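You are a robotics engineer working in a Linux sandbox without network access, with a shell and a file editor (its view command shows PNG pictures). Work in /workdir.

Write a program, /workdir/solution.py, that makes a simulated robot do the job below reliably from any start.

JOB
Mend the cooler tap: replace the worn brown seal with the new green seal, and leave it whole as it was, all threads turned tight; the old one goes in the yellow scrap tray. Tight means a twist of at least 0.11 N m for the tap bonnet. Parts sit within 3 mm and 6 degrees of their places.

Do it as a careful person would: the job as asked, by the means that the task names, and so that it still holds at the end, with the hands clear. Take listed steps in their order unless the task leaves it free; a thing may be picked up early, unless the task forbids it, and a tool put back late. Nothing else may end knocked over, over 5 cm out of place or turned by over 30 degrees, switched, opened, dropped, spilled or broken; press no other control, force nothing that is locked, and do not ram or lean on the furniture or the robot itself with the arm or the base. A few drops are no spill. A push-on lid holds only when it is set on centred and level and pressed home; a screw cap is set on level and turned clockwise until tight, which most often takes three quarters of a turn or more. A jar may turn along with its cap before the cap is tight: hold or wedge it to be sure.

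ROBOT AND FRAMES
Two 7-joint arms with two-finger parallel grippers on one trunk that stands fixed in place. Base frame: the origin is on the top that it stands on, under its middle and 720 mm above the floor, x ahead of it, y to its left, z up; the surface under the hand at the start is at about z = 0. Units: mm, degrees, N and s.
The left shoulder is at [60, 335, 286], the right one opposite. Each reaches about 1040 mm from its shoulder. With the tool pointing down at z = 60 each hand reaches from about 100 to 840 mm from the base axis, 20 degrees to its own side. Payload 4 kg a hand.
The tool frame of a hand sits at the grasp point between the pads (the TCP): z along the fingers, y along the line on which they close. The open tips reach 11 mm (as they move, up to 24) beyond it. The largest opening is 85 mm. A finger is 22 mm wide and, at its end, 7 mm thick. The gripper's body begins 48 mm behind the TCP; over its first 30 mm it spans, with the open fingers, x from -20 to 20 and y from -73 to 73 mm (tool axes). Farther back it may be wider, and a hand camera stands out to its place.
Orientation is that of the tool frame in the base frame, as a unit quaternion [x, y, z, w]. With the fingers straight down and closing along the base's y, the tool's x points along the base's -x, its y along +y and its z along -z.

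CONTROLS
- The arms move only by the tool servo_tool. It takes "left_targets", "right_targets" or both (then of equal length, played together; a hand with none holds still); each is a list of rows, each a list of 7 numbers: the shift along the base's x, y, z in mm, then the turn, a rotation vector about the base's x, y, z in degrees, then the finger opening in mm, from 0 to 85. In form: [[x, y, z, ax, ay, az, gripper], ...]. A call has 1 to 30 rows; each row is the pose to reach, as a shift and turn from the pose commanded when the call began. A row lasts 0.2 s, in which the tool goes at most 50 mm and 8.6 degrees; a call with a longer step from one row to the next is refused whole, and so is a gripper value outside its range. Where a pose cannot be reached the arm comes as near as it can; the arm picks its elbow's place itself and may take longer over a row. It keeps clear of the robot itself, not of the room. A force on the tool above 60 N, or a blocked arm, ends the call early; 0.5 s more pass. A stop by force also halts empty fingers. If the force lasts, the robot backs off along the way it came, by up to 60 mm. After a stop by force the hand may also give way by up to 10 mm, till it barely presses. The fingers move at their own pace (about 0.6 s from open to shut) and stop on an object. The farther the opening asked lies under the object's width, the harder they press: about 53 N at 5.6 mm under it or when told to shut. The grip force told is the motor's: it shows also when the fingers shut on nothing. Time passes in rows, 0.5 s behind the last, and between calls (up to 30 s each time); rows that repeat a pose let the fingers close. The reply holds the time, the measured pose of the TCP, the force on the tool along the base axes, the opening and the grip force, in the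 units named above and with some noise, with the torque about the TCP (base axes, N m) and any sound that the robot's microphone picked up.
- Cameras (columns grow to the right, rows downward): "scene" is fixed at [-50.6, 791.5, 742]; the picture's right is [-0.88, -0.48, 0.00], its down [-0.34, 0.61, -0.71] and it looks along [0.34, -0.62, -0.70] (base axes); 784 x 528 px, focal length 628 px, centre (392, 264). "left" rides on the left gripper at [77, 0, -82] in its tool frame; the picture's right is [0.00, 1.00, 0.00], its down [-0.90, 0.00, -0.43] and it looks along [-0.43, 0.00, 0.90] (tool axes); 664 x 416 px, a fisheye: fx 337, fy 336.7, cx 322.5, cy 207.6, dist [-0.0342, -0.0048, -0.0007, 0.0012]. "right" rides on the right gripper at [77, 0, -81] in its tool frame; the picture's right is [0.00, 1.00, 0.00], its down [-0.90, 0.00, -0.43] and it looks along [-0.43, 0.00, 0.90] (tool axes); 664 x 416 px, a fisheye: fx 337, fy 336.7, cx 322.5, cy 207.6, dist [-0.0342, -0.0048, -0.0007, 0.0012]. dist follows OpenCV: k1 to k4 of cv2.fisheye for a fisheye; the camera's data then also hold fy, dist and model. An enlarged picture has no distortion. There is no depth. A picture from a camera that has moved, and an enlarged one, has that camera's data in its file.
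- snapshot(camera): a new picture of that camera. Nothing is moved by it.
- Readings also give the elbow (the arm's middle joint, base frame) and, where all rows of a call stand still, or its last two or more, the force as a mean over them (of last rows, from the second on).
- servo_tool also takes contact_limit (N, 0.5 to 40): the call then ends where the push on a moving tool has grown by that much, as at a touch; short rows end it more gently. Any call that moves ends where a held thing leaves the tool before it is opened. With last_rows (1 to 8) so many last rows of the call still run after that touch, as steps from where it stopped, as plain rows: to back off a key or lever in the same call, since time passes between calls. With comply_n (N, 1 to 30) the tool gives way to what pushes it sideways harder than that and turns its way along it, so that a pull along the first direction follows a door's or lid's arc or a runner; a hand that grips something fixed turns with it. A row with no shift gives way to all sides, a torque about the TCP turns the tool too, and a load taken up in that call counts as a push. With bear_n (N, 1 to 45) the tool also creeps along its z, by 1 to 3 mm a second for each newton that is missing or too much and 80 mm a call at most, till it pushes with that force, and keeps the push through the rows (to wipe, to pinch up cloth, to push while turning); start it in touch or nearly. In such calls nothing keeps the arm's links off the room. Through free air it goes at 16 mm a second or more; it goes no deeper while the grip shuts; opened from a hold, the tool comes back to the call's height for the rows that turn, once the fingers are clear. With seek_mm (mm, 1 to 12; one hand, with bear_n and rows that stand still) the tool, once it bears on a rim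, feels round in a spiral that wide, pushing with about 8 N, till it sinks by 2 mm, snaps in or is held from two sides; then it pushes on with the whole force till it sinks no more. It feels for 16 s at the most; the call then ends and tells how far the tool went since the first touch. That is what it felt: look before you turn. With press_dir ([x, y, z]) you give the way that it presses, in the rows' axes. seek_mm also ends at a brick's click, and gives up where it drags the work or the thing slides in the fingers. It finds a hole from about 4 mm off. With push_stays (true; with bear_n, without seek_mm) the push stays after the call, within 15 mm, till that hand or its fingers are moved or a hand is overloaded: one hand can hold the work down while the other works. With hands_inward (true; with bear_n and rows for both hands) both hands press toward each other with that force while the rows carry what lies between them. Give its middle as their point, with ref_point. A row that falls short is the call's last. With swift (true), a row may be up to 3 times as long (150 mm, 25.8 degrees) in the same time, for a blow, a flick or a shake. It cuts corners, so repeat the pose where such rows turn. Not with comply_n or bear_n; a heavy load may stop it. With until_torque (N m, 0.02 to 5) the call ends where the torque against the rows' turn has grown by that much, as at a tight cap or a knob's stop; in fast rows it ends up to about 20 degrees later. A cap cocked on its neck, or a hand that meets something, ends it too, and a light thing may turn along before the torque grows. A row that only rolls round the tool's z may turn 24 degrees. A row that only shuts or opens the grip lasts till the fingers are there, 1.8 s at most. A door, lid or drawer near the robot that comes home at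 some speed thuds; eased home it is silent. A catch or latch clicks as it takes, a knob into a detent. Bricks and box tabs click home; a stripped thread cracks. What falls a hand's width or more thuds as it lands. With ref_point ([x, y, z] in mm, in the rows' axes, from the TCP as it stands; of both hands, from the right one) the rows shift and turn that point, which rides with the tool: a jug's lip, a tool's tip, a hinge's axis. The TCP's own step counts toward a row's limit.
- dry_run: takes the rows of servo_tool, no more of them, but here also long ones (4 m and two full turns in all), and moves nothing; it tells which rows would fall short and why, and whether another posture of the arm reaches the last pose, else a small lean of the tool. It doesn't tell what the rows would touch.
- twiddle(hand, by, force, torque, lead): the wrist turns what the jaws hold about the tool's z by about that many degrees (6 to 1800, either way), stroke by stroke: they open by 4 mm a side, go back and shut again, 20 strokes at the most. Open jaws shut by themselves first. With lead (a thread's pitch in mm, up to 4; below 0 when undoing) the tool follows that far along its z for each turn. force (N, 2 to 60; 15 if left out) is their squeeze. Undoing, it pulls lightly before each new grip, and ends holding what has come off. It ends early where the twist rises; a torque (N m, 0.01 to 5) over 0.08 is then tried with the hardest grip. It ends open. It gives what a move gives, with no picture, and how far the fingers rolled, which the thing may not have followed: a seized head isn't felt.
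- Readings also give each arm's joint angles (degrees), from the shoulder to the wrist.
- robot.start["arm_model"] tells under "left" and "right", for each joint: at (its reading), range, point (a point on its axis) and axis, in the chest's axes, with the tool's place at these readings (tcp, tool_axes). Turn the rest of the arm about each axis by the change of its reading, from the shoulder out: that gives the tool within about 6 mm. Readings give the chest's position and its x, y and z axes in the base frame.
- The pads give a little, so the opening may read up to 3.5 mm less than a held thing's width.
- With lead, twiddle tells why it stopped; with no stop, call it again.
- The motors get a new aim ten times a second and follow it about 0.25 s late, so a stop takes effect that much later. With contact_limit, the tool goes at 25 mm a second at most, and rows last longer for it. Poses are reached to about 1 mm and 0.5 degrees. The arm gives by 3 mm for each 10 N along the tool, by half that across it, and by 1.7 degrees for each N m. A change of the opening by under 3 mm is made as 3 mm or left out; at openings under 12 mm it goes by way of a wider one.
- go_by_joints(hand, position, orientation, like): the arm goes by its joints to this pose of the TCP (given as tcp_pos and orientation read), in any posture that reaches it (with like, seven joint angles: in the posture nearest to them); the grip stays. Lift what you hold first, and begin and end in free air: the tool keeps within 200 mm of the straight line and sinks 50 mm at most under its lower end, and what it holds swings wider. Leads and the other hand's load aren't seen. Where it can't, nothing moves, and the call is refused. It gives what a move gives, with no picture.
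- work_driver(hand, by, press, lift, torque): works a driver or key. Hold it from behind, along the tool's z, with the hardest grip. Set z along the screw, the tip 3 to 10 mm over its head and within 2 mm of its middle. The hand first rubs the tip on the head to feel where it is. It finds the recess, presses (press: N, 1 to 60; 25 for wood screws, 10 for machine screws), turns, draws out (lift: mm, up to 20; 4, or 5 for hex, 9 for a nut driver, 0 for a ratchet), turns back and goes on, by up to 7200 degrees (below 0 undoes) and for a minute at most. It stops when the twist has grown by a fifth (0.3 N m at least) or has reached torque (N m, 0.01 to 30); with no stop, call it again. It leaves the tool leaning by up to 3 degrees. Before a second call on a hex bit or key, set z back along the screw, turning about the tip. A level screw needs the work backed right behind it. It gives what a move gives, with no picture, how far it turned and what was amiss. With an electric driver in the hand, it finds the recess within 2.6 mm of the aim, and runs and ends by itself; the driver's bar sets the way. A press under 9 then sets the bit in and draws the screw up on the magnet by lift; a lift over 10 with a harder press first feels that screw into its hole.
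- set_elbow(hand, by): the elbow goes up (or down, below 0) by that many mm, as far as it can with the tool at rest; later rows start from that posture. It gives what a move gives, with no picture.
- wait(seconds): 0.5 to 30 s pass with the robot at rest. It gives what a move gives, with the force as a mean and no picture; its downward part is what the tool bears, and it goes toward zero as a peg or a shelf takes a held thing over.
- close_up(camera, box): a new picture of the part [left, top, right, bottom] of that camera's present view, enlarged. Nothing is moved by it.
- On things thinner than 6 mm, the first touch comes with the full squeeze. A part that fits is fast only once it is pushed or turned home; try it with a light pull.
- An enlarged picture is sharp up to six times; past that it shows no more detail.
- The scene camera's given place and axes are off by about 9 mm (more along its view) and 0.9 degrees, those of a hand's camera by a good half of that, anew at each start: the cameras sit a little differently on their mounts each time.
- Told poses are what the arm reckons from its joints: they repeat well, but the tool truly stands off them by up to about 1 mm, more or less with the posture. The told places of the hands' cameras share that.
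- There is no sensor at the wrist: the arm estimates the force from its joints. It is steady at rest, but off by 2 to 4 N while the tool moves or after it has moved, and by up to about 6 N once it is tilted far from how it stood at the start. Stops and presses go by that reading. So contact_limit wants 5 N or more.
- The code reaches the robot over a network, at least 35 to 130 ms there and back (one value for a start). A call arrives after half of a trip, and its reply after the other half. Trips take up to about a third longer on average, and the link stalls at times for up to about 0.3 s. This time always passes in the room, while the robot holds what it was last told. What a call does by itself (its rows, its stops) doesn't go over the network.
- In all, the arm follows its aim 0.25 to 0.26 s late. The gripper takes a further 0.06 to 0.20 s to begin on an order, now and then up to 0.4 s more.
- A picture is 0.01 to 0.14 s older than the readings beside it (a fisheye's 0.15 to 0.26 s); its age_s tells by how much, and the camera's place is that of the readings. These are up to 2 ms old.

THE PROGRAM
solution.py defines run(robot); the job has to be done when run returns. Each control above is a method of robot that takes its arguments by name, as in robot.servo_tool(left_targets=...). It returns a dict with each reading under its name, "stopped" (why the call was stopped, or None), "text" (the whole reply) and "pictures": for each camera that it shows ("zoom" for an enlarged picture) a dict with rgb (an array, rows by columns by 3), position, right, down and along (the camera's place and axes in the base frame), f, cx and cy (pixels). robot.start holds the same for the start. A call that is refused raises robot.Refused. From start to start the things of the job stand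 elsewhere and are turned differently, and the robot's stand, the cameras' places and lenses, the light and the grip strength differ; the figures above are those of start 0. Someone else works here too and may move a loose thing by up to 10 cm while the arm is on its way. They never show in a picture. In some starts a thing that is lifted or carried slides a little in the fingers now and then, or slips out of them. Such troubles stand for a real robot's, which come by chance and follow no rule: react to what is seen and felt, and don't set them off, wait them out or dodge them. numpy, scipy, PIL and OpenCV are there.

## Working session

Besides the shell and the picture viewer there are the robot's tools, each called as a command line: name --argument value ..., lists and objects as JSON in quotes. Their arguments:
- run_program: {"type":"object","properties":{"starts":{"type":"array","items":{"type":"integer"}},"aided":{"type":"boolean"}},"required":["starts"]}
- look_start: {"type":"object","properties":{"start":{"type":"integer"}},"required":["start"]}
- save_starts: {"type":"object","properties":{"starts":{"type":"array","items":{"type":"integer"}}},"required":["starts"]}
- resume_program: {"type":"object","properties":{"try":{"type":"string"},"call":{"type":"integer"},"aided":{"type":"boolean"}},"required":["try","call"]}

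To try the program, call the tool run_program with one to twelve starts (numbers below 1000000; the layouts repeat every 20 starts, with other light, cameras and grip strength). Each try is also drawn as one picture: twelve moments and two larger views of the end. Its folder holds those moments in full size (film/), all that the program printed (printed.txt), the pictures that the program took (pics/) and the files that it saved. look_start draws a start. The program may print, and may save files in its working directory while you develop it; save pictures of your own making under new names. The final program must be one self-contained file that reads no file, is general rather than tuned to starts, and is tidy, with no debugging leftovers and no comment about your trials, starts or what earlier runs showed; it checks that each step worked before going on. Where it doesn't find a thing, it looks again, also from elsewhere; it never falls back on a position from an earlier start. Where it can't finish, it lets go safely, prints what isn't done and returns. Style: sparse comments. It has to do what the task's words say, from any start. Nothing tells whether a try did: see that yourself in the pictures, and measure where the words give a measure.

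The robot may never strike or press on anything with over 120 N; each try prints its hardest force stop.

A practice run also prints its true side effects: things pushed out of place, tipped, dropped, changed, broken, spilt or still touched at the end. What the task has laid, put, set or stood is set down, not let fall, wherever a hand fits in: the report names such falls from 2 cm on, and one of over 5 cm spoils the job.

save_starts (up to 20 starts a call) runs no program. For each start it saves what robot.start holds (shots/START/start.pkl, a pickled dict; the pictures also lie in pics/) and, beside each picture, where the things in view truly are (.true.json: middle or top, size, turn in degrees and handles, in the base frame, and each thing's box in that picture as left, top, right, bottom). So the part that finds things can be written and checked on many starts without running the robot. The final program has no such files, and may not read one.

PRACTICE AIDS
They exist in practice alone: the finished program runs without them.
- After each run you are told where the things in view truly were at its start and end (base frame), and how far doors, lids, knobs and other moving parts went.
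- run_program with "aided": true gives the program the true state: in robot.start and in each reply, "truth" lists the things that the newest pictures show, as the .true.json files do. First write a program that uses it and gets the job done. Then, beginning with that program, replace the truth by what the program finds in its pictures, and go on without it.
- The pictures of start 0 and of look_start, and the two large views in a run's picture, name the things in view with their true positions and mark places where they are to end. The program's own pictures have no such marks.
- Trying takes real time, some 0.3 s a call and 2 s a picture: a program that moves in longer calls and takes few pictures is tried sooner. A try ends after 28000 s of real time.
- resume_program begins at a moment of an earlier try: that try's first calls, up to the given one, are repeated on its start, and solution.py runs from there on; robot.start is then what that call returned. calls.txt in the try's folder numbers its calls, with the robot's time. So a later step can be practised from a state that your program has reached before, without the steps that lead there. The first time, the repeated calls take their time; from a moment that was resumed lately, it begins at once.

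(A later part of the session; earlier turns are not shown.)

```bash
cd /workdir && cat src/dev.py sh.sh && ls runs | tail -15 && cat ex/lg2.py ex/mk.py ex/ev.py
```

```text
# ---- development only: logging against the truth
import pickle, time, traceback, sys, zlib
np.set_printoptions(suppress=True, precision=1, linewidth=200)
NAMES = {'paddle': 'blue tap paddle', 'bonnet': 'tap bonnet', 'spring': 'tap spring', 'worn seal': 'worn brown seal', 'new seal': 'new green seal'}
class D: t = 0; T = {}; log = []; job = None; rel = None; held = None; calls = 0; trace = []; drop = 0; salt = 0; most = 3; rng = None; due = None
def say(*a): print(f'[{D.t:5.0f} #{D.calls}]', *a)
def where(name):
    t = D.T.get(name); return t and f"{name} {t['centre']} tilt {t['tilt']} yaw {t['yaw']}"
class Spy:
    def __init__(s, r): s.r = r; s.start = r.start; s.Refused = r.Refused; s.note(r.start)
    def note(s, r):
        D.t = r.get('time', D.t); j = D.job
        held = NAMES[j.held.part.name] if j and j.held else None
        if held != D.held:
            D.rel = None; D.held = held; D.due = None
            if held and D.most > 0 and D.rng.uniform() < D.drop: D.due = int(D.rng.integers(5, 32))
        for t in r.get('truth', []):
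            if 'centre' not in t or t['name'] == 'thing': continue
            o = D.T.get(t['name']); D.T[t['name']] = t
            if t['name'] == held:
                h = j.arm.name
                if h + '_tcp_pos' not in r: continue
                R = Rotation.from_quat(r[h + '_orientation']).as_matrix()
                rel = np.r_[(np.array(t['centre']) - r[h + '_tcp_pos']) @ R, t['tilt'] if abs(j.held.tilt - j.held.pose.tilt) < 5 else 0]
                if D.rel is None: D.rel = rel
                elif np.abs(rel - D.rel).max() > 2.6 and abs(j.held.pose.tilt) < 5: say('SLID', held, D.rel, rel, 'at', r[h + '_tcp_pos']); D.rel = rel
            elif o and np.abs(np.array(o['centre']) - t['centre']).max() > 12: say('MOVED', t['name'], o['centre'], t['centre'], 'tilt', t['tilt'], 'yaw', t['yaw'])
    def __getattr__(s, k):
        def f(**a):
            h = a.get('hand') or ('left' if 'left_targets' in a else 'right'); fake = False
            if k == 'servo_tool' and D.due is not None and D.job.held and len(a) == 1 and a[h + '_targets'][-1][6] == 0:
                rows = a[h + '_targets']
                if D.due < len(rows):
                    rows = rows[:D.due + 2]
                    for row in rows[D.due:]: row[6] = D.job.held.opening
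                    a = {h + '_targets': rows}; fake = True; D.due = None; D.most -= 1
                else: D.due -= len(rows)
            try: r = getattr(s.r, k)(**a)
            except s.Refused as e: say('REFUSED', k, e); raise
            D.calls += 1
            if k == 'dry_run':
                for q in r:
                    if 'fall short' in q: say('dry', str(r[q])[:200])
                return r
            if fake: r = dict(r, stopped='PROVOKED: the held thing left the tool'); D.rel = None
            s.note(r)
            if h + '_tcp_pos' in r and k != 'snapshot':
                D.trace.append(f"#{D.calls} t{D.t:.0f} {sys._getframe(3).f_code.co_name}/{sys._getframe(4).f_code.co_name} {k} {h} {r[h + '_tcp_pos']} F{r[h + '_ft_force']} T{r[h + '_torque']} w{r[h + '_grip_width']} j{np.round(r[h + '_joint angles']).astype(int)} | " + ' '.join(f"{n[:3]}{D.T[m]['centre']}/{D.T[m]['tilt']}" for n, m in NAMES.items() if m in D.T) + ' ' + str(r['stopped'] or '')[:60])
            if k in ('servo_tool', 'go_by_joints') and (r['stopped'] or r.get('heard') or 'out of reach' in r['text'] or k == 'go_by_joints'):
                say(k, {q: v for q, v in a.items() if q in ('contact_limit', 'until_torque', 'seek_mm')}, h, r[h + '_tcp_pos'], 'F', r[h + '_ft_force'], 'Tz', r[h + '_torque'][2], 'w', r[h + '_grip_width'], np.round(r[h + '_joint angles']).astype(int), (r['stopped'] or '')[:200].replace('the force on the tool changed by as much as was asked', 'TOUCH').split('; the')[0], r.get('heard', ''), 'OOR' * ('out of reach' in r['text']))
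            return r
        return f
_fit = fit
def sname(sh): return [k for k, v in globals().items() if v is sh][0]
def pack(v):
    if not hasattr(v, 'packed'): v.packed = dict(jpg=cv2.imencode('.jpg', (v.rgb - 3).astype(np.uint8), [1, 97])[1], cam=dict(p=v.p, R=v.R, focal=v.focal, centre=v.centre, dist=v.dist, grey=v.grey), hand=v.hand and (v.hand.p, v.hand.R, float(D.job.arm.read('grip_width'))))
    return v.packed
def fit(views, guesses, reach, slides=LEVEL, spins=(), others=(), colour=None):
    t = time.process_time(); body, score = _fit(views, guesses, reach, slides, spins, others, colour)
    shape = sname(body.shape); fr = sys._getframe(1)
    while fr.f_code.co_name.startswith('<'): fr = fr.f_back
    part = fr.f_locals.get('part'); fn = fr.f_code.co_name
    if shape == 'TAP': return body, score
    name = NAMES[part.name] if part else {'TRAY': 'yellow scrap tray'}.get(shape, 'tap bonnet')
    tr = D.T.get(name) if shape != 'RIM' else D.T.get('worn brown seal'); hull = body.shape.hull; c = body.world((hull.min(0) + hull.max(0)) / 2 if shape != 'HEAD' else [0, 0, 69])
    if fn != 'judge' or score > 0.15: say('fit', fn, shape, len(views), len(guesses), 'p', body.p, 'yaw', round(heading(body.R[:, 0]), 1), 'tilt', round(angle_between(body.R[:, 2], UP)), 'score', round(score, 2), f"err {c - tr['centre']} {tr['yaw']} {tr['tilt']}" if tr else '', 'cpu', round(time.process_time() - t, 1), 'log', len(D.log))
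    D.log.append(dict(fn=fn, name=name, shape=shape, **pack(views[0]), views=[pack(v) for v in views], guess=[(g.p, g.R) for g in guesses[:150]], n=len(guesses), place=fr.f_locals.get('place'), args=(reach, slides, spins), colour=colour, others=[(sname(o.shape), o.p.copy(), o.R) for o in others], body=(body.p.copy(), body.R), score=score, truth=tr))
    return body, score
_cal = calibrate
def calibrate(views, centre):
    m = _cal(views, centre); say('calibrate', centre, len(views), None if m is None else np.round(m, 2).tolist(), views[0].grey); return m
def _trace(cls, n):
    f = getattr(cls, n)
    def g(s, *a, **k):
        name = s.held.part.name if s.held else None
        r = f(s, *a, **k); name = name or (s.held.part.name if s.held else a and getattr(a[0], 'name', None))
        say(n, '->', r.p if isinstance(r, Pose) else r, s.arm.name, s.arm.pose.p, round(s.arm.roll(s.arm.pose)), round(s.arm.pose.tilt), 'TIGHT' * bool(s.held and s.held.tight), '|', where(NAMES.get(name)) if name else ''); return r
    setattr(cls, n, g)
for _n in ('pick', 'set_down', 'twist', 'strokes', 'search', 'insert'): _trace(Job, _n)
_bare = Job.is_bare
def _is_bare(s, spot):
    r = _bare(s, spot)
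    if not r: say('NOT BARE', spot)
    return r
Job.is_bare = _is_bare
def begin(robot):
    D.rng = np.random.default_rng(zlib.crc32(str(robot.start['left_tcp_pos'] + robot.start['right_tcp_pos']).encode()) + D.salt)
    D.real = time.time(); D.job = Job(Spy(robot)); return D.job
def end():
    pickle.dump(D.log, open('log.pkl', 'wb')); open('trace.txt', 'w').write('\n'.join(D.trace)); say('END real', round(time.time() - D.real), '|', *[where(n) for n in NAMES.values()]); print(' ' * 3000)
def run(robot):
    try: begin(robot).run()
    except Exception: traceback.print_exc(file=sys.stdout)
    end()
#!/bin/bash
# sh.sh RUN : short story of each start
for d in /workdir/runs/$1_*; do echo "== $(basename $d) $(grep -c '^done' $d/printed.txt) done; $(grep END $d/printed.txt)"; grep -E "SLID|MOVED|PROVOKED|trying again|Stopped|Traceback|Error|REFUSED|NOT BARE|OOR|dry|could not|blocked" $d/printed.txt | cut -c1-${2:-200} | head -${3:-8}; done
030_start61
030_start62
030_start63
031_start64
031_start65
031_start66
031_start67
031_start68
031_start69
031_start70
031_start71
031_start72
031_start73
031_start74
031_start77
from lg import *
def v2(p):
    c=p['cam']; pic=dict(rgb=cv2.imdecode(p['jpg'],1),position=c['p'],right=c['R'][:,0],down=c['R'][:,1],along=c['R'][:,2],f=c['focal'][0],fy=c['focal'][1],cx=c['centre'][0]+.5,cy=c['centre'][1]+.5,dist=c['dist'],model='fisheye' if c['dist'] is not None else None)
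    return View(pic,grey=c['grey'],hand=p['hand'] and Body(hand_shape(p['hand'][2]),*p['hand'][:2]))
def views(e): return [v2(p) for p in e['views']]
def centre(b): h=b.shape.hull; return b.world((h.min(0)+h.max(0))/2)
def body(e): return Body(getattr(core,e['shape']),*e['body'])
if __name__=='__main__':
    ims=[]
    for a in sys.argv[1:]:
        run,idx=a.split(':')
        for i in map(int,idx.split(',')):
            e=log(run)[i]; b=body(e)
            for v in views(e): ims.append(draw(v,[b],others(e),f"{run} {i} {e['fn']} {e['shape']} {e['score']:.2f}",size=400,crop=(centre(b),55) if e['fn']!='candidates' else None))
    sheet(ims,3 if len(ims)%3==0 and len(ims)<10 else 4)
"""collect logged fits of one part into /tmp/set_<name>.pkl"""
from lg2 import *
S={}
for d in sorted(glob.glob('/workdir/runs/0[2-9][0-9]_*')):
    run=d.split('/')[-1]
    if int(run[:3])<28 or not glob.glob(d+'/log.pkl'): continue
    last=None
    for i,e in enumerate(log(run)):
        if e['fn'] in('track','inspect','candidates','on_axis') and e['views'][0] is not last and e['truth']:
            last=e['views'][0]; S.setdefault(e['name'].split()[-1],[]).append(dict(e,id=f'{run[1:3]}_{run[9:]}:{i}'))
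for k,v in S.items(): pickle.dump(v,open(f'/tmp/set_{k}.pkl','wb')); print(k,{f:sum(e['fn']==f for e in v) for f in('track','inspect','candidates','on_axis')})
"""ev.py part fn[,fn] [free] [filter]: rerun logged fits with the present code"""
from lg2 import *
class R: start=pickle.load(open('/workdir/shots/0/start.pkl','rb'))
J=Job(R); N={'blue tap paddle':0,'tap bonnet':1,'tap spring':2,'worn brown seal':3,'new green seal':4}
def floor(O,p): return 4.0 if any(o.shape in(STAND,TRAY) and o.shape.distance(o.local(at_height(p,2)))<0 for o in O) else 0.0
def one(e):
    part=J.parts[N[e['name']]]; V=views(e); O=others(e); t=np.array(e['truth']['centre'],float); t0=time.time()
    if e['fn']=='track':
        place=Body(part.shape,*e['guess'][0]).world(part.middle); b,s=fit(V,part.resting(place,floor(O,place)),e['args'][0],LEVEL,[UP],O,None if part is J.bonnet else part.colour); x=''
    else:
        place=e['place']; b,s=fit(V,part.resting(place,floor(O,place)),22,LEVEL,[UP],O,part.colour); x=''
        if 'single' in sys.argv: x='single '+' '.join(f"{fit([v],part.resting(place,floor(O,place)),22,LEVEL,[],O,part.colour)[1]:.2f}" for v in V)
        if 'free' in sys.argv and s<1.5*part.sure:
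            c,u=fit(V,part.leaning(place+8*UP),26,FREE,FREE,O,part.colour); x=f"free {u:.2f} err {centre(c)-t} tilt {angle_between(c.R[:,2],UP):.0f} gap {c.gap(O):.1f}"
    return apart(place,t)<38,f"{e['id']:10} {e['fn'][:3]} tilt {e['truth']['tilt']:3} z {t[2]:3.0f} old {e['score']:.2f} new {s:.2f} err {centre(b)-t} tilt {angle_between(b.R[:,2],UP):.0f} gap {b.gap(O):.1f} {x} {time.time()-t0:.0f}s",s
if __name__=='__main__':
    from multiprocessing import Pool
    S=[e for e in pickle.load(open(f'/tmp/set_{sys.argv[1]}.pkl','rb')) if e['fn'] in sys.argv[2]]
    ids=[a for a in sys.argv[3:] if a[0].isdigit()]
    if ids: S=[e for e in S if any(e['id'].startswith(i) if i[-1]==':' else e['id']==i for i in ids)]
    res=Pool(2).map(one,S,1)
    for true in(True,False):
        L=[r for r in res if r[0]==true]
        if not L: continue
        print('TRUE' if true else 'FALSE',len(L),np.percentile([r[2] for r in L],[0,10,50,90,100]).round(2).tolist())
        for r in sorted(L,key=lambda r:r[2] if true else -r[2])[:int(__import__('os').environ.get('N',10))]: print('  ',r[1])
```

```bash
cd /workdir && for s in 70 74; do d=$(ls -d runs/031*start$s* 2>/dev/null | head -1); echo "== $d"; cut -c1-190 $d/printed.txt | tail -60; done
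```

```text
== runs/031_start70
[  688 #413] fit judge BONNET 1 38 p [  77.9 -541.     0. ] yaw 0.0 tilt 0 score 0.53 err [-1.1 -1.   0. ] 120.0 0 cpu 0.5 log 171
[  688 #413] fit judge BONNET 1 38 p [  36.1 -558.3   19.5] yaw 20.0 tilt 90 score 0.2 err [-26.9 -12.5   2.5] 120.0 0 cpu 0.5 log 180
[  688 #414] fit judge BONNET 1 38 p [  78.4 -539.9    0. ] yaw 0.0 tilt 0 score 0.58 err [-0.6  0.1  0. ] 120.0 0 cpu 0.8 log 183
[  688 #415] fit judge BONNET 1 38 p [  78.4 -539.9    0. ] yaw 0.0 tilt 0 score 0.57 err [-0.6  0.1  0. ] 120.0 0 cpu 0.7 log 184
[  688 #416] fit judge BONNET 1 38 p [  98.4 -544.2   19.5] yaw -40.0 tilt 90 score 0.19 err [ 32.4 -15.1   2.5] 120.0 0 cpu 0.8 log 185
[  688 #417] fit judge BONNET 1 38 p [  65.8 -552.6   34. ] yaw 0.0 tilt 180 score 0.16 err [-13.2 -12.6   0. ] 120.0 0 cpu 0.6 log 186
[  688 #418] fit judge BONNET 1 38 p [  72.3 -521.2   19.5] yaw 130.0 tilt 90 score 0.15 err [-17.6  31.8   2.5] 120.0 0 cpu 0.8 log 187
[  688 #419] fit judge BONNET 1 38 p [  96.9 -546.1   19.5] yaw -40.0 tilt 90 score 0.19 err [ 30.9 -17.    2.5] 120.0 0 cpu 0.7 log 188
[  710 #428] fit judge BONNET 1 38 p [  77.4 -540.4    0. ] yaw 0.0 tilt 0 score 0.58 err [-1.6 -0.4  0. ] 120.0 0 cpu 0.5 log 191
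[  710 #428] fit judge BONNET 1 38 p [  90.5 -555.4   19.5] yaw -70.0 tilt 90 score 0.16 err [ 17.3 -31.4   2.5] 120.0 0 cpu 0.5 log 200
[  710 #428] fit judge BONNET 1 38 p [  33.1 -548.6   19.5] yaw 10.0 tilt 90 score 0.22 err [-29.2  -5.6   2.5] 120.0 0 cpu 0.5 log 202
[  710 #428] fit judge BONNET 1 38 p [  90.7 -555.4   19.5] yaw -70.0 tilt 90 score 0.16 err [ 17.5 -31.4   2.5] 120.0 0 cpu 0.5 log 209
[  710 #429] fit judge BONNET 1 38 p [  77.9 -540.     0. ] yaw 0.0 tilt 0 score 0.54 err [-1.1  0.   0. ] 120.0 0 cpu 0.8 log 213
[  710 #430] fit judge BONNET 1 38 p [  75.9 -555.3   19.5] yaw 100.0 tilt 90 score 0.18 err [-6.   1.5  2.5] 120.0 0 cpu 0.7 log 214
[  733 #443] fit judge BONNET 1 38 p [ 238.4 -220.4   23.5] yaw 0.0 tilt 90 score 0.26 err [176.4 319.6   6.5] 120.0 0 cpu 0.4 log 220
[  733 #443] fit judge BONNET 1 38 p [ 129.8 -558.2   19.5] yaw 150.0 tilt 90 score 0.23 err [36.1 -9.7  2.5] 120.0 0 cpu 0.5 log 221
[  733 #443] fit judge BONNET 1 38 p [  77.5 -541.4    0. ] yaw 0.0 tilt 0 score 0.47 err [-1.5 -1.4  0. ] 120.0 0 cpu 0.4 log 225
[  733 #443] fit judge BONNET 1 38 p [ 129.9 -558.1   19.5] yaw 150.0 tilt 90 score 0.23 err [36.1 -9.6  2.5] 120.0 0 cpu 0.5 log 228
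[  733 #443] fit judge BONNET 1 38 p [  77.4 -541.5    0. ] yaw 0.0 tilt 0 score 0.47 err [-1.6 -1.5  0. ] 120.0 0 cpu 0.4 log 231
[  733 #443] fit judge BONNET 1 38 p [ 237.9 -244.7   23.5] yaw 0.0 tilt 90 score 0.25 err [175.9 295.3   6.5] 120.0 0 cpu 0.5 log 235
[  733 #444] fit judge BONNET 1 38 p [  78.1 -540.1    0. ] yaw 0.0 tilt 0 score 0.54 err [-0.9 -0.1  0. ] 120.0 0 cpu 0.7 log 238
[  733 #445] fit judge BONNET 1 38 p [  78.1 -540.2    0. ] yaw 0.0 tilt 0 score 0.55 err [-0.9 -0.2  0. ] 120.0 0 cpu 0.6 log 239
[  733 #446] fit judge BONNET 1 38 p [ 238.9 -219.    23.5] yaw 0.0 tilt 90 score 0.23 err [176.9 321.    6.5] 120.0 0 cpu 0.5 log 240
[  733 #447] fit judge BONNET 1 38 p [ 238.5 -245.2   23.5] yaw 0.0 tilt 90 score 0.25 err [176.5 294.8   6.5] 120.0 0 cpu 0.6 log 241
[  733 #448] fit judge BONNET 1 38 p [  99.4 -542.2   19.5] yaw -30.0 tilt 90 score 0.21 err [ 35.1 -10.7   2.5] 120.0 0 cpu 0.6 log 242
[  733 #449] fit judge BONNET 1 38 p [  99.5 -542.3   19.5] yaw -30.0 tilt 90 score 0.21 err [ 35.2 -10.8   2.5] 120.0 0 cpu 0.7 log 243
[  750 #453] fit judge BONNET 1 38 p [  77.9 -539.9    0. ] yaw 0.0 tilt 0 score 0.44 err [-1.1  0.1  0. ] 120.0 0 cpu 0.4 log 248
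[  750 #453] fit judge BONNET 1 38 p [  38.2 -560.5   19.5] yaw 30.0 tilt 90 score 0.16 err [-26.1 -12.    2.5] 120.0 0 cpu 0.5 log 259
[  750 #454] fit judge BONNET 1 38 p [  78.1 -539.5    0. ] yaw 0.0 tilt 0 score 0.42 err [-0.9  0.5  0. ] 120.0 0 cpu 0.5 log 268
[  750 #455] fit judge BONNET 1 38 p [  78.2 -539.6    0. ] yaw 0.0 tilt 0 score 0.42 err [-0.8  0.4  0. ] 120.0 0 cpu 0.7 log 269
[  770 #463] fit judge BONNET 1 38 p [ 204.4 -605.4   19.5] yaw -40.0 tilt 90 score 0.15 err [138.4 -76.3   2.5] 120.0 0 cpu 0.4 log 278
[  770 #463] fit judge BONNET 1 38 p [ 185.1 -630.7   19.5] yaw -40.0 tilt 90 score 0.16 err [ 119.2 -101.6    2.5] 120.0 0 cpu 0.4 log 288
[  770 #464] fit judge BONNET 1 38 p [ 195.7 -647.2   19.5] yaw 0.0 tilt 90 score 0.16 err [ 133.7 -107.2    2.5] 120.0 0 cpu 0.6 log 291
[  770 #465] fit judge BONNET 1 38 p [ 215.7 -646.3   19.5] yaw 150.0 tilt 90 score 0.16 err [121.9 -97.8   2.5] 120.0 0 cpu 0.7 log 292
[  770 #466] fit judge BONNET 1 38 p [ 212.9 -645.4   19.5] yaw 140.0 tilt 90 score 0.16 err [120.9 -94.5   2.5] 120.0 0 cpu 0.7 log 293
[  799 #485] fit inspect BONNET 3 38 p [ 259.2 -226.4   23.5] yaw -91.0 tilt 90 score 0.15 err [179.9 296.6   6.5] 120.0 0 cpu 3.0 log 297
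[  799 #485] fit inspect BONNET 3 240 p [ 265.3 -258.9   19.5] yaw -76.0 tilt 94 score 0.25 err [186.2 298.    1.4] 120.0 0 cpu 63.6 log 298
[  833 #489] fit judge BONNET 1 38 p [ 236.9 -176.3   23.5] yaw 0.0 tilt 90 score 0.36 err [174.9 363.7   6.5] 120.0 0 cpu 0.5 log 299
[  833 #489] fit judge BONNET 1 38 p [ 501.4 -355.    19.5] yaw 90.0 tilt 90 score 0.42 err [422.4 202.    2.5] 120.0 0 cpu 0.4 log 301
[  833 #489] fit judge BONNET 1 38 p [ -78.8 -163.8   19.5] yaw -90.0 tilt 90 score 0.15 err [-157.8  359.2    2.5] 120.0 0 cpu 0.4 log 302
[  833 #489] fit judge BONNET 1 38 p [ 444.  -193.4   19.5] yaw -70.0 tilt 90 score 0.23 err [370.8 330.7   2.5] 120.0 0 cpu 0.4 log 303
[  833 #489] fit judge BONNET 1 38 p [ 271.3 -219.4   23.5] yaw 180.0 tilt 90 score 0.29 err [175.3 320.6   6.5] 120.0 0 cpu 0.4 log 304
[  833 #489] fit judge BONNET 1 38 p [ 464.3 -240.2   34. ] yaw 0.0 tilt 180 score 0.2 err [385.3 299.8   0. ] 120.0 0 cpu 0.4 log 305
[  833 #489] fit judge BONNET 1 38 p [ 483.6 -305.1    0. ] yaw 0.0 tilt 0 score 0.2 err [404.6 234.9   0. ] 120.0 0 cpu 0.4 log 307
[  833 #489] fit judge BONNET 1 38 p [365.   24.   19.5] yaw 40.0 tilt 90 score 0.15 err [299.  574.9   2.5] 120.0 0 cpu 0.3 log 308
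[  833 #489] fit judge BONNET 1 38 p [ 236.8 -176.3   23.5] yaw 0.0 tilt 90 score 0.36 err [174.8 363.7   6.5] 120.0 0 cpu 0.5 log 310
[  833 #489] fit judge BONNET 1 38 p [374.2  22.9  19.5] yaw -70.0 tilt 90 score 0.22 err [301.  546.9   2.5] 120.0 0 cpu 0.5 log 312
[  833 #489] fit judge BONNET 1 38 p [ 236.9 -244.2   23.5] yaw 0.0 tilt 90 score 0.26 err [174.9 295.8   6.5] 120.0 0 cpu 0.4 log 317
[  833 #490] fit judge BONNET 1 38 p [ 500.  -321.2   19.5] yaw -80.0 tilt 90 score 0.2 err [424.  202.    2.5] 120.0 0 cpu 0.5 log 319
[  833 #491] fit judge BONNET 1 38 p [ 237.5 -175.7   23.5] yaw 0.0 tilt 90 score 0.29 err [175.5 364.3   6.5] 120.0 0 cpu 0.8 log 320
[  833 #492] fit judge BONNET 1 38 p [ 237.5 -175.7   23.5] yaw 0.0 tilt 90 score 0.3 err [175.5 364.4   6.5] 120.0 0 cpu 0.8 log 321
[  833 #493] fit judge BONNET 1 38 p [ 272.3 -199.2   23.5] yaw 180.0 tilt 90 score 0.25 err [176.3 340.8   6.5] 120.0 0 cpu 0.7 log 322
[  833 #494] fit judge BONNET 1 38 p [ 272.  -244.2   23.5] yaw 180.0 tilt 90 score 0.24 err [176.  295.8   6.5] 120.0 0 cpu 0.8 log 323
[  833 #495] fit judge BONNET 1 38 p [ 458.6 -193.8   19.5] yaw -60.0 tilt 90 score 0.18 err [388.1 331.5   2.5] 120.0 0 cpu 0.7 log 324
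[  849 #499] fit find_tray TRAY 1 45 p [ 181.7 -131.6    0. ] yaw 67.2 tilt 0 score 0.65 err [-1.3  0.4 -0.5] 67.0 0 cpu 1.4 log 325
[  865 #514] fit inspect BONNET 3 38 p [ 259.6 -187.5   23.5] yaw 177.9 tilt 90 score 0.15 err [163.6 353.2   6.5] 120.0 0 cpu 3.2 log 326
[  865 #514] fit inspect BONNET 3 240 p [ 231.1 -187.2   32.2] yaw -30.9 tilt 75 score 0.19 err [168.5 352.7  19.5] 120.0 0 cpu 58.9 log 327
Stopped: the bonnet is not to be found. Not done: screw the bonnet tight, press the paddle on.
[  926 #529] END real 1616 | blue tap paddle [240.0, 113.0, 10.0] tilt 0 yaw -74.0 tap bonnet [79.0, -540.0, 17.0] tilt 0 yaw 120.0 tap spring [288.0, -201.0, 70.0] tilt 0 yaw 6.0 worn brown
                                                                                                                                                                                              
== runs/031_start74
[ 1031 #654] fit track PADDLE 1 8 p [193.8 147.9  21. ] yaw 101.7 tilt 170 score 0.67 err [ 1.  -0.7 -0. ] 12.0 169 cpu 0.9 log 213
[ 1031 #654] fit track PADDLE 1 144 p [193.7 147.8  21. ] yaw 101.6 tilt 170 score 0.67 err [ 0.9 -0.8 -0. ] 12.0 169 cpu 2.2 log 214
[ 1040 #658] fit track PADDLE 1 8 p [193.6 147.7  21. ] yaw 101.1 tilt 170 score 0.71 err [ 1.  -0.9 -0. ] 12.0 169 cpu 0.9 log 215
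[ 1040 #658] fit track PADDLE 1 144 p [193.7 147.7  21. ] yaw 101.4 tilt 170 score 0.71 err [ 1.  -0.9 -0. ] 12.0 169 cpu 1.7 log 216
[ 1049 #661] pick -> True right [190.2 166.4 149.9] -64 0  | blue tap paddle [190.0, 166.0, 136.0] tilt 169 yaw 12.0
[ 1059 #667] servo_tool {'contact_limit': 7} right [139.8, 173.5, 22.3] F [0.7, 1.7, 0.6] Tz -0.03 w 64.1 [ 90  48  15  94 -17  41 -67] stopped in row 10 (right hand): TOUCH  
[ 1062 #669] set_down -> True right [139.3 173.4 150.2] -81 0  | blue tap paddle [139.0, 173.0, 8.0] tilt 169 yaw 0.0
[ 1065 #673] fit judge PADDLE 1 144 p [139.6 154.7  21. ] yaw 90.0 tilt 170 score 0.61 err [ 0.6  0.4 -0. ] 0.0 169 cpu 1.3 log 217
[ 1065 #673] fit judge PADDLE 1 144 p [139.6 154.7  21. ] yaw 90.0 tilt 170 score 0.61 err [ 0.6  0.4 -0. ] 0.0 169 cpu 1.0 log 218
[ 1065 #674] fit judge PADDLE 1 144 p [139.6 154.6  21. ] yaw 90.0 tilt 170 score 0.69 err [ 0.6  0.3 -0. ] 0.0 169 cpu 1.8 log 219
[ 1065 #675] fit judge PADDLE 1 144 p [139.6 154.6  21. ] yaw 90.0 tilt 170 score 0.69 err [ 0.6  0.3 -0. ] 0.0 169 cpu 1.7 log 220
[ 1084 #690] fit inspect PADDLE 3 144 p [140.  154.3  21. ] yaw 90.1 tilt 170 score 0.65 err [ 1.  0. -0.] 0.0 169 cpu 5.4 log 221
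[ 1084 #690] search -> None right [139.4 173.4 141.3] 99 0  | blue tap paddle [139.0, 173.0, 8.0] tilt 169 yaw 0.0
[ 1095 #696] fit track PADDLE 1 8 p [139.6 154.9  21. ] yaw 89.5 tilt 170 score 0.67 err [ 0.7  0.7 -0. ] 0.0 169 cpu 0.8 log 222
[ 1095 #696] fit track PADDLE 1 144 p [139.7 154.9  21. ] yaw 89.6 tilt 170 score 0.67 err [ 0.8  0.7 -0. ] 0.0 169 cpu 2.1 log 223
[ 1104 #700] fit track PADDLE 1 8 p [139.3 154.4  21. ] yaw 89.6 tilt 170 score 0.71 err [ 0.4  0.2 -0. ] 0.0 169 cpu 0.8 log 224
[ 1104 #700] fit track PADDLE 1 144 p [139.3 154.4  21. ] yaw 89.6 tilt 170 score 0.71 err [ 0.4  0.2 -0. ] 0.0 169 cpu 1.4 log 225
[ 1118 #706] pick -> True right [179.9 172.9 150. ] 103 46  | blue tap paddle [171.0, 172.0, 136.0] tilt 168 yaw 1.0
[ 1134 #714] servo_tool {'contact_limit': 7} right [368.2, -35.8, 23.2] F [-2.8, 2.1, 1.7] Tz 0.04 w 64.1 [ 34  62  16  80 -38  83 -16] stopped in row 10 (right hand): TOUCH  
[ 1137 #716] set_down -> True right [397.5 -44.3 150.3] -55 -44  | blue tap paddle [354.0, -32.0, 15.0] tilt 90 yaw 116.0
[ 1140 #720] fit judge PADDLE 1 144 p [373.1 -18.5  14.6] yaw -120.0 tilt 90 score 0.42 err [ 0.5  0.3 -0.4] 116.0 90 cpu 1.2 log 226
[ 1140 #720] fit judge PADDLE 1 144 p [373.1 -18.5  14.6] yaw -120.0 tilt 90 score 0.42 err [ 0.4  0.3 -0.4] 116.0 90 cpu 1.1 log 227
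[ 1140 #721] fit judge PADDLE 1 144 p [374.1 -18.7  14.6] yaw -120.0 tilt 90 score 0.35 err [ 1.5  0.1 -0.4] 116.0 90 cpu 1.5 log 228
[ 1140 #722] fit judge PADDLE 1 144 p [374.2 -18.8  14.6] yaw -120.0 tilt 90 score 0.34 err [ 1.5  0.  -0.4] 116.0 90 cpu 1.5 log 229
[ 1157 #737] fit inspect PADDLE 3 144 p [372.5 -17.9  14.6] yaw -116.6 tilt 90 score 0.58 err [ 0.7 -0.2 -0.4] 116.0 90 cpu 5.3 log 230
[ 1157 #737] search -> None right [357.9 -33.2 143.8] 135 0  | blue tap paddle [354.0, -32.0, 15.0] tilt 90 yaw 116.0
[ 1166 #742] fit track PADDLE 1 8 p [373.  -18.6  14.6] yaw -117.0 tilt 90 score 0.66 err [ 1.1 -0.8 -0.4] 116.0 90 cpu 0.8 log 231
[ 1166 #742] fit track PADDLE 1 144 p [373.2 -18.6  14.6] yaw -117.0 tilt 90 score 0.66 err [ 1.2 -0.8 -0.4] 116.0 90 cpu 1.8 log 232
[ 1175 #746] fit track PADDLE 1 8 p [373.9 -18.4  14.6] yaw -115.8 tilt 90 score 0.67 err [ 2.2 -0.9 -0.4] 116.0 90 cpu 0.8 log 233
[ 1175 #746] fit track PADDLE 1 144 p [373.8 -18.4  14.6] yaw -115.8 tilt 90 score 0.67 err [ 2.1 -0.9 -0.4] 116.0 90 cpu 1.3 log 234
[ 1188 #752] pick -> True right [328.2 -19.1 149.8] 105 -28  | blue tap paddle [335.0, -22.0, 141.0] tilt 90 yaw -75.0
[ 1203 #759] servo_tool {'contact_limit': 7} right [112.5, 519.2, 18.2] F [-3.8, 3.1, 0.2] Tz -0.03 w 61.9 [ 66  88 -17  29 -54  53 103] stopped in row 13 (right hand): TOUCH  
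[ 1206 #761] set_down -> True right [139.4 490.3 150. ] 50 62  | blue tap paddle [105.0, 526.0, 10.0] tilt 0 yaw -45.0
[ 1209 #765] fit judge PADDLE 1 144 p [121.  540.2   0. ] yaw -140.0 tilt 0 score 0.54 err [ 0.1  0.8 -0.4] -45.0 0 cpu 1.3 log 235
[ 1209 #765] fit judge PADDLE 1 144 p [121.  540.2   0. ] yaw -140.0 tilt 0 score 0.54 err [ 0.1  0.8 -0.4] -45.0 0 cpu 1.1 log 236
[ 1209 #766] fit judge PADDLE 1 144 p [121.2 540.9   0. ] yaw -140.0 tilt 0 score 0.49 err [ 0.3  1.6 -0.4] -45.0 0 cpu 1.4 log 237
[ 1209 #767] fit judge PADDLE 1 144 p [121.1 541.    0. ] yaw -140.0 tilt 0 score 0.49 err [ 0.2  1.7 -0.4] -45.0 0 cpu 1.5 log 238
[ 1221 #776] fit judge PADDLE 1 144 p [120.9 539.6   0. ] yaw -140.0 tilt 0 score 0.51 err [ 0.1  0.2 -0.4] -45.0 0 cpu 1.3 log 239
[ 1221 #776] fit judge PADDLE 1 144 p [121.  539.6   0. ] yaw -140.0 tilt 0 score 0.51 err [ 0.1  0.2 -0.4] -45.0 0 cpu 1.2 log 240
[ 1221 #777] fit judge PADDLE 1 144 p [121.  540.2   0. ] yaw -140.0 tilt 0 score 0.46 err [ 0.1  0.8 -0.4] -45.0 0 cpu 1.4 log 241
[ 1221 #778] fit judge PADDLE 1 144 p [121.1 540.2   0. ] yaw -140.0 tilt 0 score 0.46 err [ 0.2  0.9 -0.4] -45.0 0 cpu 1.4 log 242
[ 1229 #782] fit judge PADDLE 1 144 p [120.6 541.6   0. ] yaw -130.0 tilt 0 score 0.56 err [ 2.2 -0.3 -0.4] -45.0 0 cpu 1.1 log 243
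[ 1229 #782] fit judge PADDLE 1 144 p [120.6 541.6   0. ] yaw -130.0 tilt 0 score 0.56 err [ 2.2 -0.3 -0.4] -45.0 0 cpu 0.9 log 244
[ 1229 #783] fit judge PADDLE 1 144 p [121.4 541.    0. ] yaw -130.0 tilt 0 score 0.54 err [ 3.1 -0.9 -0.4] -45.0 0 cpu 1.0 log 245
[ 1229 #784] fit judge PADDLE 1 144 p [121.4 541.    0. ] yaw -130.0 tilt 0 score 0.53 err [ 3.1 -0.9 -0.4] -45.0 0 cpu 1.0 log 246
[ 1237 #788] fit judge PADDLE 1 144 p [119.2 543.1   0. ] yaw -130.0 tilt 0 score 0.53 err [ 0.8  1.2 -0.4] -45.0 0 cpu 1.2 log 247
[ 1237 #788] fit judge PADDLE 1 144 p [119.2 542.9   0. ] yaw -130.0 tilt 0 score 0.53 err [ 0.9  1.  -0.4] -45.0 0 cpu 1.0 log 248
[ 1237 #789] fit judge PADDLE 1 144 p [121.  541.9   0. ] yaw -130.0 tilt 0 score 0.44 err [ 2.7  0.  -0.4] -45.0 0 cpu 1.2 log 249
[ 1237 #790] fit judge PADDLE 1 144 p [120.8 541.9   0. ] yaw -130.0 tilt 0 score 0.44 err [ 2.5  0.1 -0.4] -45.0 0 cpu 1.2 log 250
[ 1244 #794] fit judge PADDLE 1 144 p [121.1 541.6   0. ] yaw -140.0 tilt 0 score 0.53 err [ 0.2  2.2 -0.4] -45.0 0 cpu 1.0 log 251
[ 1244 #794] fit judge PADDLE 1 144 p [121.1 541.5   0. ] yaw -140.0 tilt 0 score 0.53 err [ 0.2  2.1 -0.4] -45.0 0 cpu 1.0 log 252
[ 1244 #795] fit judge PADDLE 1 144 p [120.6 541.3   0. ] yaw -130.0 tilt 0 score 0.46 err [ 2.3 -0.6 -0.4] -45.0 0 cpu 1.2 log 253
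[ 1244 #796] fit judge PADDLE 1 144 p [120.6 541.2   0. ] yaw -130.0 tilt 0 score 0.46 err [ 2.3 -0.7 -0.4] -45.0 0 cpu 1.2 log 254
[ 1253 #800] fit judge PADDLE 1 144 p [120.9 540.9   0. ] yaw -130.0 tilt 0 score 0.52 err [ 2.6 -1.  -0.4] -45.0 0 cpu 1.2 log 255
[ 1253 #800] fit judge PADDLE 1 144 p [134.2 531.6  14.6] yaw -130.0 tilt 90 score 0.43 err [ 8.5 -4.1  4.6] -45.0 0 cpu 1.1 log 256
[ 1253 #801] fit judge PADDLE 1 144 p [122.7 539.8   0. ] yaw -140.0 tilt 0 score 0.49 err [ 1.8  0.5 -0.4] -45.0 0 cpu 1.3 log 257
[ 1253 #802] fit judge PADDLE 1 144 p [122.7 539.8   0. ] yaw -140.0 tilt 0 score 0.5 err [ 1.8  0.5 -0.4] -45.0 0 cpu 1.3 log 258
Stopped: the paddle is not to be found. Not done: press the paddle on.
[ 1272 #813] END real 1803 | blue tap paddle [105.0, 526.0, 10.0] tilt 0 yaw -45.0 tap bonnet [238.0, 300.0, 69.0] tilt 0 yaw 29.0 tap spring [238.0, 301.0, 70.0] tilt 0 yaw 128.0 worn brown
                                                                                                                                                                                              
```

```bash
cd /workdir && grep -v "judge" runs/031_start64/printed.txt | cut -c1-200 | sed -n '/scrap the worn/,$p' | head -60
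```

```text
done: scrap the worn seal
[  251 #156] pick -> False right [257.8  78.5 190.2] -4 0  | 
[  261 #161] fit track SEAL 1 4 p [163.1 451.9   0. ] yaw 5.0 tilt 0 score 0.7 err [ 1.1 -1.1 -0.5] 162.0 0 cpu 0.7 log 9
[  261 #161] fit track SEAL 1 73 p [163.1 451.9   0. ] yaw 1.4 tilt 0 score 0.7 err [ 1.1 -1.1 -0.5] 162.0 0 cpu 1.0 log 10
[  268 #165] fit track SEAL 1 4 p [163.1 452.    0. ] yaw 19.4 tilt 0 score 0.68 err [ 1.1 -1.  -0.5] 162.0 0 cpu 0.7 log 11
[  268 #165] fit track SEAL 1 73 p [163.1 452.    0. ] yaw -1.0 tilt 0 score 0.68 err [ 1.1 -1.  -0.5] 162.0 0 cpu 1.0 log 12
[  278 #170] servo_tool {} right [184.6, 429.9, 150.2] F [2.1, -1.5, 0.5] Tz 0.12 w 0.0 [ 68  65 -10  34 -19  69  69] stopped in row 9 (right hand): the held thing left the tool  
a part slipped out of the fingers; trying again
[  299 #188] fit inspect SEAL 2 73 p [141.4 468.5  10.5] yaw 133.3 tilt 90 score 0.53 err [ 1.5 -0.3  0.5] -137.0 90 cpu 2.0 log 15
[  299 #188] search -> None right [169.8 440.  129.6] -127 -25  | new green seal [119.0, 491.0, 10.0] tilt 90 yaw -137.0
[  299 #188] pick -> False right [169.8 440.  129.6] -127 -25  | 
[  311 #191] go_by_joints {} right [387.0, 30.7, 656.7] F [1.0, 1.0, -1.3] Tz -0.05 w 28.8 [48  4  0 50  0 85  0]   
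[  314 #192] go_by_joints {} right [363.5, 4.5, 1081.9] F [1.0, 3.2, -2.1] Tz -0.15 w 28.8 [46  2 -2 24  0 45  0]   
[  316 #193] go_by_joints {} left [511.9, 512.6, 656.2] F [-0.7, 1.1, 0.3] Tz 0.0 w 85.1 [-22   4   0  50   0  85   0]   
[  318 #194] go_by_joints {} left [449.7, 487.3, 430.2] F [1.1, 0.0, 0.3] Tz 0.02 w 85.1 [-22  15   0  66   0  98   0]   
[  343 #218] calibrate [200. 580.   0.] 6 [-1.63, -1.0, 9.0, 0.3, -0.11, -0.24] [115.3 119.9 120.2]
[  352 #223] fit track SEAL 1 12 p [141.1 468.5  10.5] yaw 133.3 tilt 90 score 0.54 err [ 1.2 -0.3  0.5] -137.0 90 cpu 0.9 log 16
[  352 #223] fit track SEAL 1 73 p [141.1 468.4  10.5] yaw 133.2 tilt 90 score 0.54 err [ 1.2 -0.4  0.5] -137.0 90 cpu 1.2 log 17
[  359 #227] fit track SEAL 1 12 p [140.4 469.   10.5] yaw 133.3 tilt 90 score 0.54 err [0.5 0.2 0.5] -137.0 90 cpu 0.8 log 18
[  359 #227] fit track SEAL 1 73 p [140.3 468.9  10.5] yaw 133.2 tilt 90 score 0.53 err [0.5 0.1 0.5] -137.0 90 cpu 1.0 log 19
[  372 #233] pick -> True left [112.6 497.8 149.9] 61 -30  | new green seal [104.0, 507.0, 133.0] tilt 90 yaw -136.0
[  382 #235] servo_tool {} left [164.8, 321.4, 156.3] F [0.8, 0.2, 1.8] Tz 0.18 w 0.0 [-28  13 -11 138  -7  59 -13] stopped in row 19 (left hand): the held thing left the tool thud 
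a part slipped out of the fingers; trying again
[  384 #236] MOVED new green seal [215.0, 376.0, 15.0] [231.0, 380.0, 10.0] tilt 105 yaw -11.0
[  409 #258] fit inspect SEAL 3 73 p [226.6 350.3  14.7] yaw -98.7 tilt 101 score 0.39 err [ 0.2 -0.1 -1.1] -11.0 105 cpu 3.0 log 22
[  409 #258] fit inspect SEAL 3 240 p [227.1 350.3  18.2] yaw -95.9 tilt 104 score 0.51 err [ 0.3 -0.5  0.7] -11.0 105 cpu 19.4 log 23
[  409 #258] search -> None left [226.8 359.3 203.1] 140 0  | new green seal [231.0, 380.0, 10.0] tilt 105 yaw -11.0
[  438 #263] fit track SEAL 1 12 p [227.  346.9  14.7] yaw -98.4 tilt 101 score 0.57 err [ 0.4 -3.5 -1.1] -11.0 105 cpu 0.8 log 24
[  438 #263] fit track SEAL 1 73 p [227.  346.9  14.7] yaw -98.4 tilt 101 score 0.57 err [ 0.4 -3.5 -1.1] -11.0 105 cpu 1.1 log 25
[  446 #267] fit track SEAL 1 13 p [225.5 340.   14.7] yaw -98.6 tilt 101 score 0.57 err [ -1.1 -10.4  -1.1] -11.0 105 cpu 0.8 log 26
[  446 #267] fit track SEAL 1 73 p [229.6 364.3  18.7] yaw 78.6 tilt 101 score 0.45 err [ -7.3 -45.1   2.9] -11.0 105 cpu 0.8 log 27
the fingers missed the new seal; trying again
[  478 #295] fit inspect SEAL 3 73 p [226.8 349.4  14.7] yaw -98.0 tilt 101 score 0.39 err [-1.  -0.9 -1.1] -10.0 105 cpu 3.6 log 30
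[  478 #295] fit inspect SEAL 3 240 p [227.3 349.9  18.2] yaw -123.0 tilt 104 score 0.5 err [-0.6 -0.7  0.9] -10.0 105 cpu 21.5 log 31
[  478 #295] search -> None left [241.5 309.5 131.2] -69 -25  | new green seal [232.0, 380.0, 10.0] tilt 105 yaw -10.0
[  510 #300] fit track SEAL 1 12 p [227.9 346.5  14.7] yaw -97.6 tilt 101 score 0.58 err [-0.1 -3.9 -1.1] -10.0 105 cpu 0.8 log 32
[  510 #300] fit track SEAL 1 73 p [227.9 346.5  14.7] yaw -97.6 tilt 101 score 0.58 err [-0.1 -3.9 -1.1] -10.0 105 cpu 1.2 log 33
[  518 #304] fit track SEAL 1 13 p [226.8 340.1  14.7] yaw -97.8 tilt 101 score 0.58 err [ -1.2 -10.3  -1.1] -10.0 105 cpu 1.0 log 34
[  518 #304] fit track SEAL 1 73 p [230.4 363.6  18.7] yaw 79.4 tilt 101 score 0.45 err [ -7.1 -45.8   2.9] -10.0 105 cpu 1.0 log 35
the fingers missed the new seal; trying again
[  549 #332] fit inspect SEAL 3 73 p [227.9 349.9  14.7] yaw -97.8 tilt 101 score 0.38 err [-0.  -0.4 -1.1] -10.0 105 cpu 3.4 log 38
[  549 #332] fit inspect SEAL 3 240 p [228.3 350.4  18.4] yaw -118.4 tilt 103 score 0.48 err [ 0.4 -0.2  1.3] -10.0 105 cpu 23.2 log 39
[  549 #332] search -> None left [242.2 309.5 131.1] -68 -25  | new green seal [232.0, 380.0, 10.0] tilt 105 yaw -10.0
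[  584 #338] fit track SEAL 1 12 p [228.4 346.6  14.7] yaw -97.6 tilt 101 score 0.58 err [ 0.4 -3.8 -1.1] -10.0 105 cpu 0.8 log 40
[  584 #338] fit track SEAL 1 73 p [228.4 346.6  14.7] yaw -97.6 tilt 101 score 0.58 err [ 0.4 -3.8 -1.1] -10.0 105 cpu 1.0 log 41
[  592 #342] fit track SEAL 1 13 p [227.3 341.4  14.7] yaw -97.8 tilt 101 score 0.6 err [-0.7 -8.9 -1.1] -10.0 105 cpu 0.9 log 42
[  592 #342] fit track SEAL 1 73 p [230.9 366.1  18.7] yaw 80.0 tilt 101 score 0.45 err [ -6.3 -43.4   2.9] -10.0 105 cpu 0.9 log 43
the fingers missed the new seal; trying again
[  624 #370] fit inspect SEAL 3 73 p [228.1 349.8  14.7] yaw -97.9 tilt 101 score 0.39 err [-0.8 -0.6 -1.1] -10.0 105 cpu 3.5 log 46
[  624 #370] fit inspect SEAL 3 240 p [228.3 350.4  18.2] yaw -62.0 tilt 103 score 0.48 err [-0.4 -0.3  1.3] -10.0 105 cpu 23.1 log 47
[  624 #370] search -> None left [242.2 310.  130.9] -69 -25  | new green seal [233.0, 380.0, 10.0] tilt 105 yaw -10.0
[  658 #375] fit track SEAL 1 12 p [228.6 346.4  14.7] yaw -98.0 tilt 101 score 0.58 err [-0.2 -4.  -1.1] -10.0 105 cpu 0.7 log 48
[  658 #375] fit track SEAL 1 73 p [228.6 346.4  14.7] yaw -98.0 tilt 101 score 0.58 err [-0.2 -4.  -1.1] -10.0 105 cpu 1.1 log 49
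[  666 #379] fit track SEAL 1 13 p [227.4 340.4  14.7] yaw -98.2 tilt 101 score 0.58 err [ -1.3 -10.   -1.1] -10.0 105 cpu 0.8 log 50
[  666 #379] fit track SEAL 1 73 p [231.2 364.4  18.7] yaw 79.4 tilt 101 score 0.46 err [ -7.3 -45.1   2.9] -10.0 105 cpu 0.8 log 51
the fingers missed the new seal; trying again
[  695 #405] fit inspect SEAL 3 73 p [228.3 350.   14.7] yaw -98.5 tilt 101 score 0.39 err [-0.3 -0.4 -1.1] -11.0 105 cpu 3.3 log 54
[  695 #405] fit inspect SEAL 3 240 p [228.6 350.7  18.1] yaw -117.9 tilt 103 score 0.5 err [0.1 0.  1. ] -11.0 105 cpu 22.4 log 55
[  695 #405] search -> None left [243.  309.9 130.8] -69 -25  | new green seal [233.0, 380.0, 10.0] tilt 105 yaw -11.0
[  730 #411] fit track SEAL 1 13 p [228.6 346.7  14.7] yaw -98.4 tilt 101 score 0.58 err [ 0.  -3.7 -1.1] -11.0 105 cpu 0.7 log 56
```

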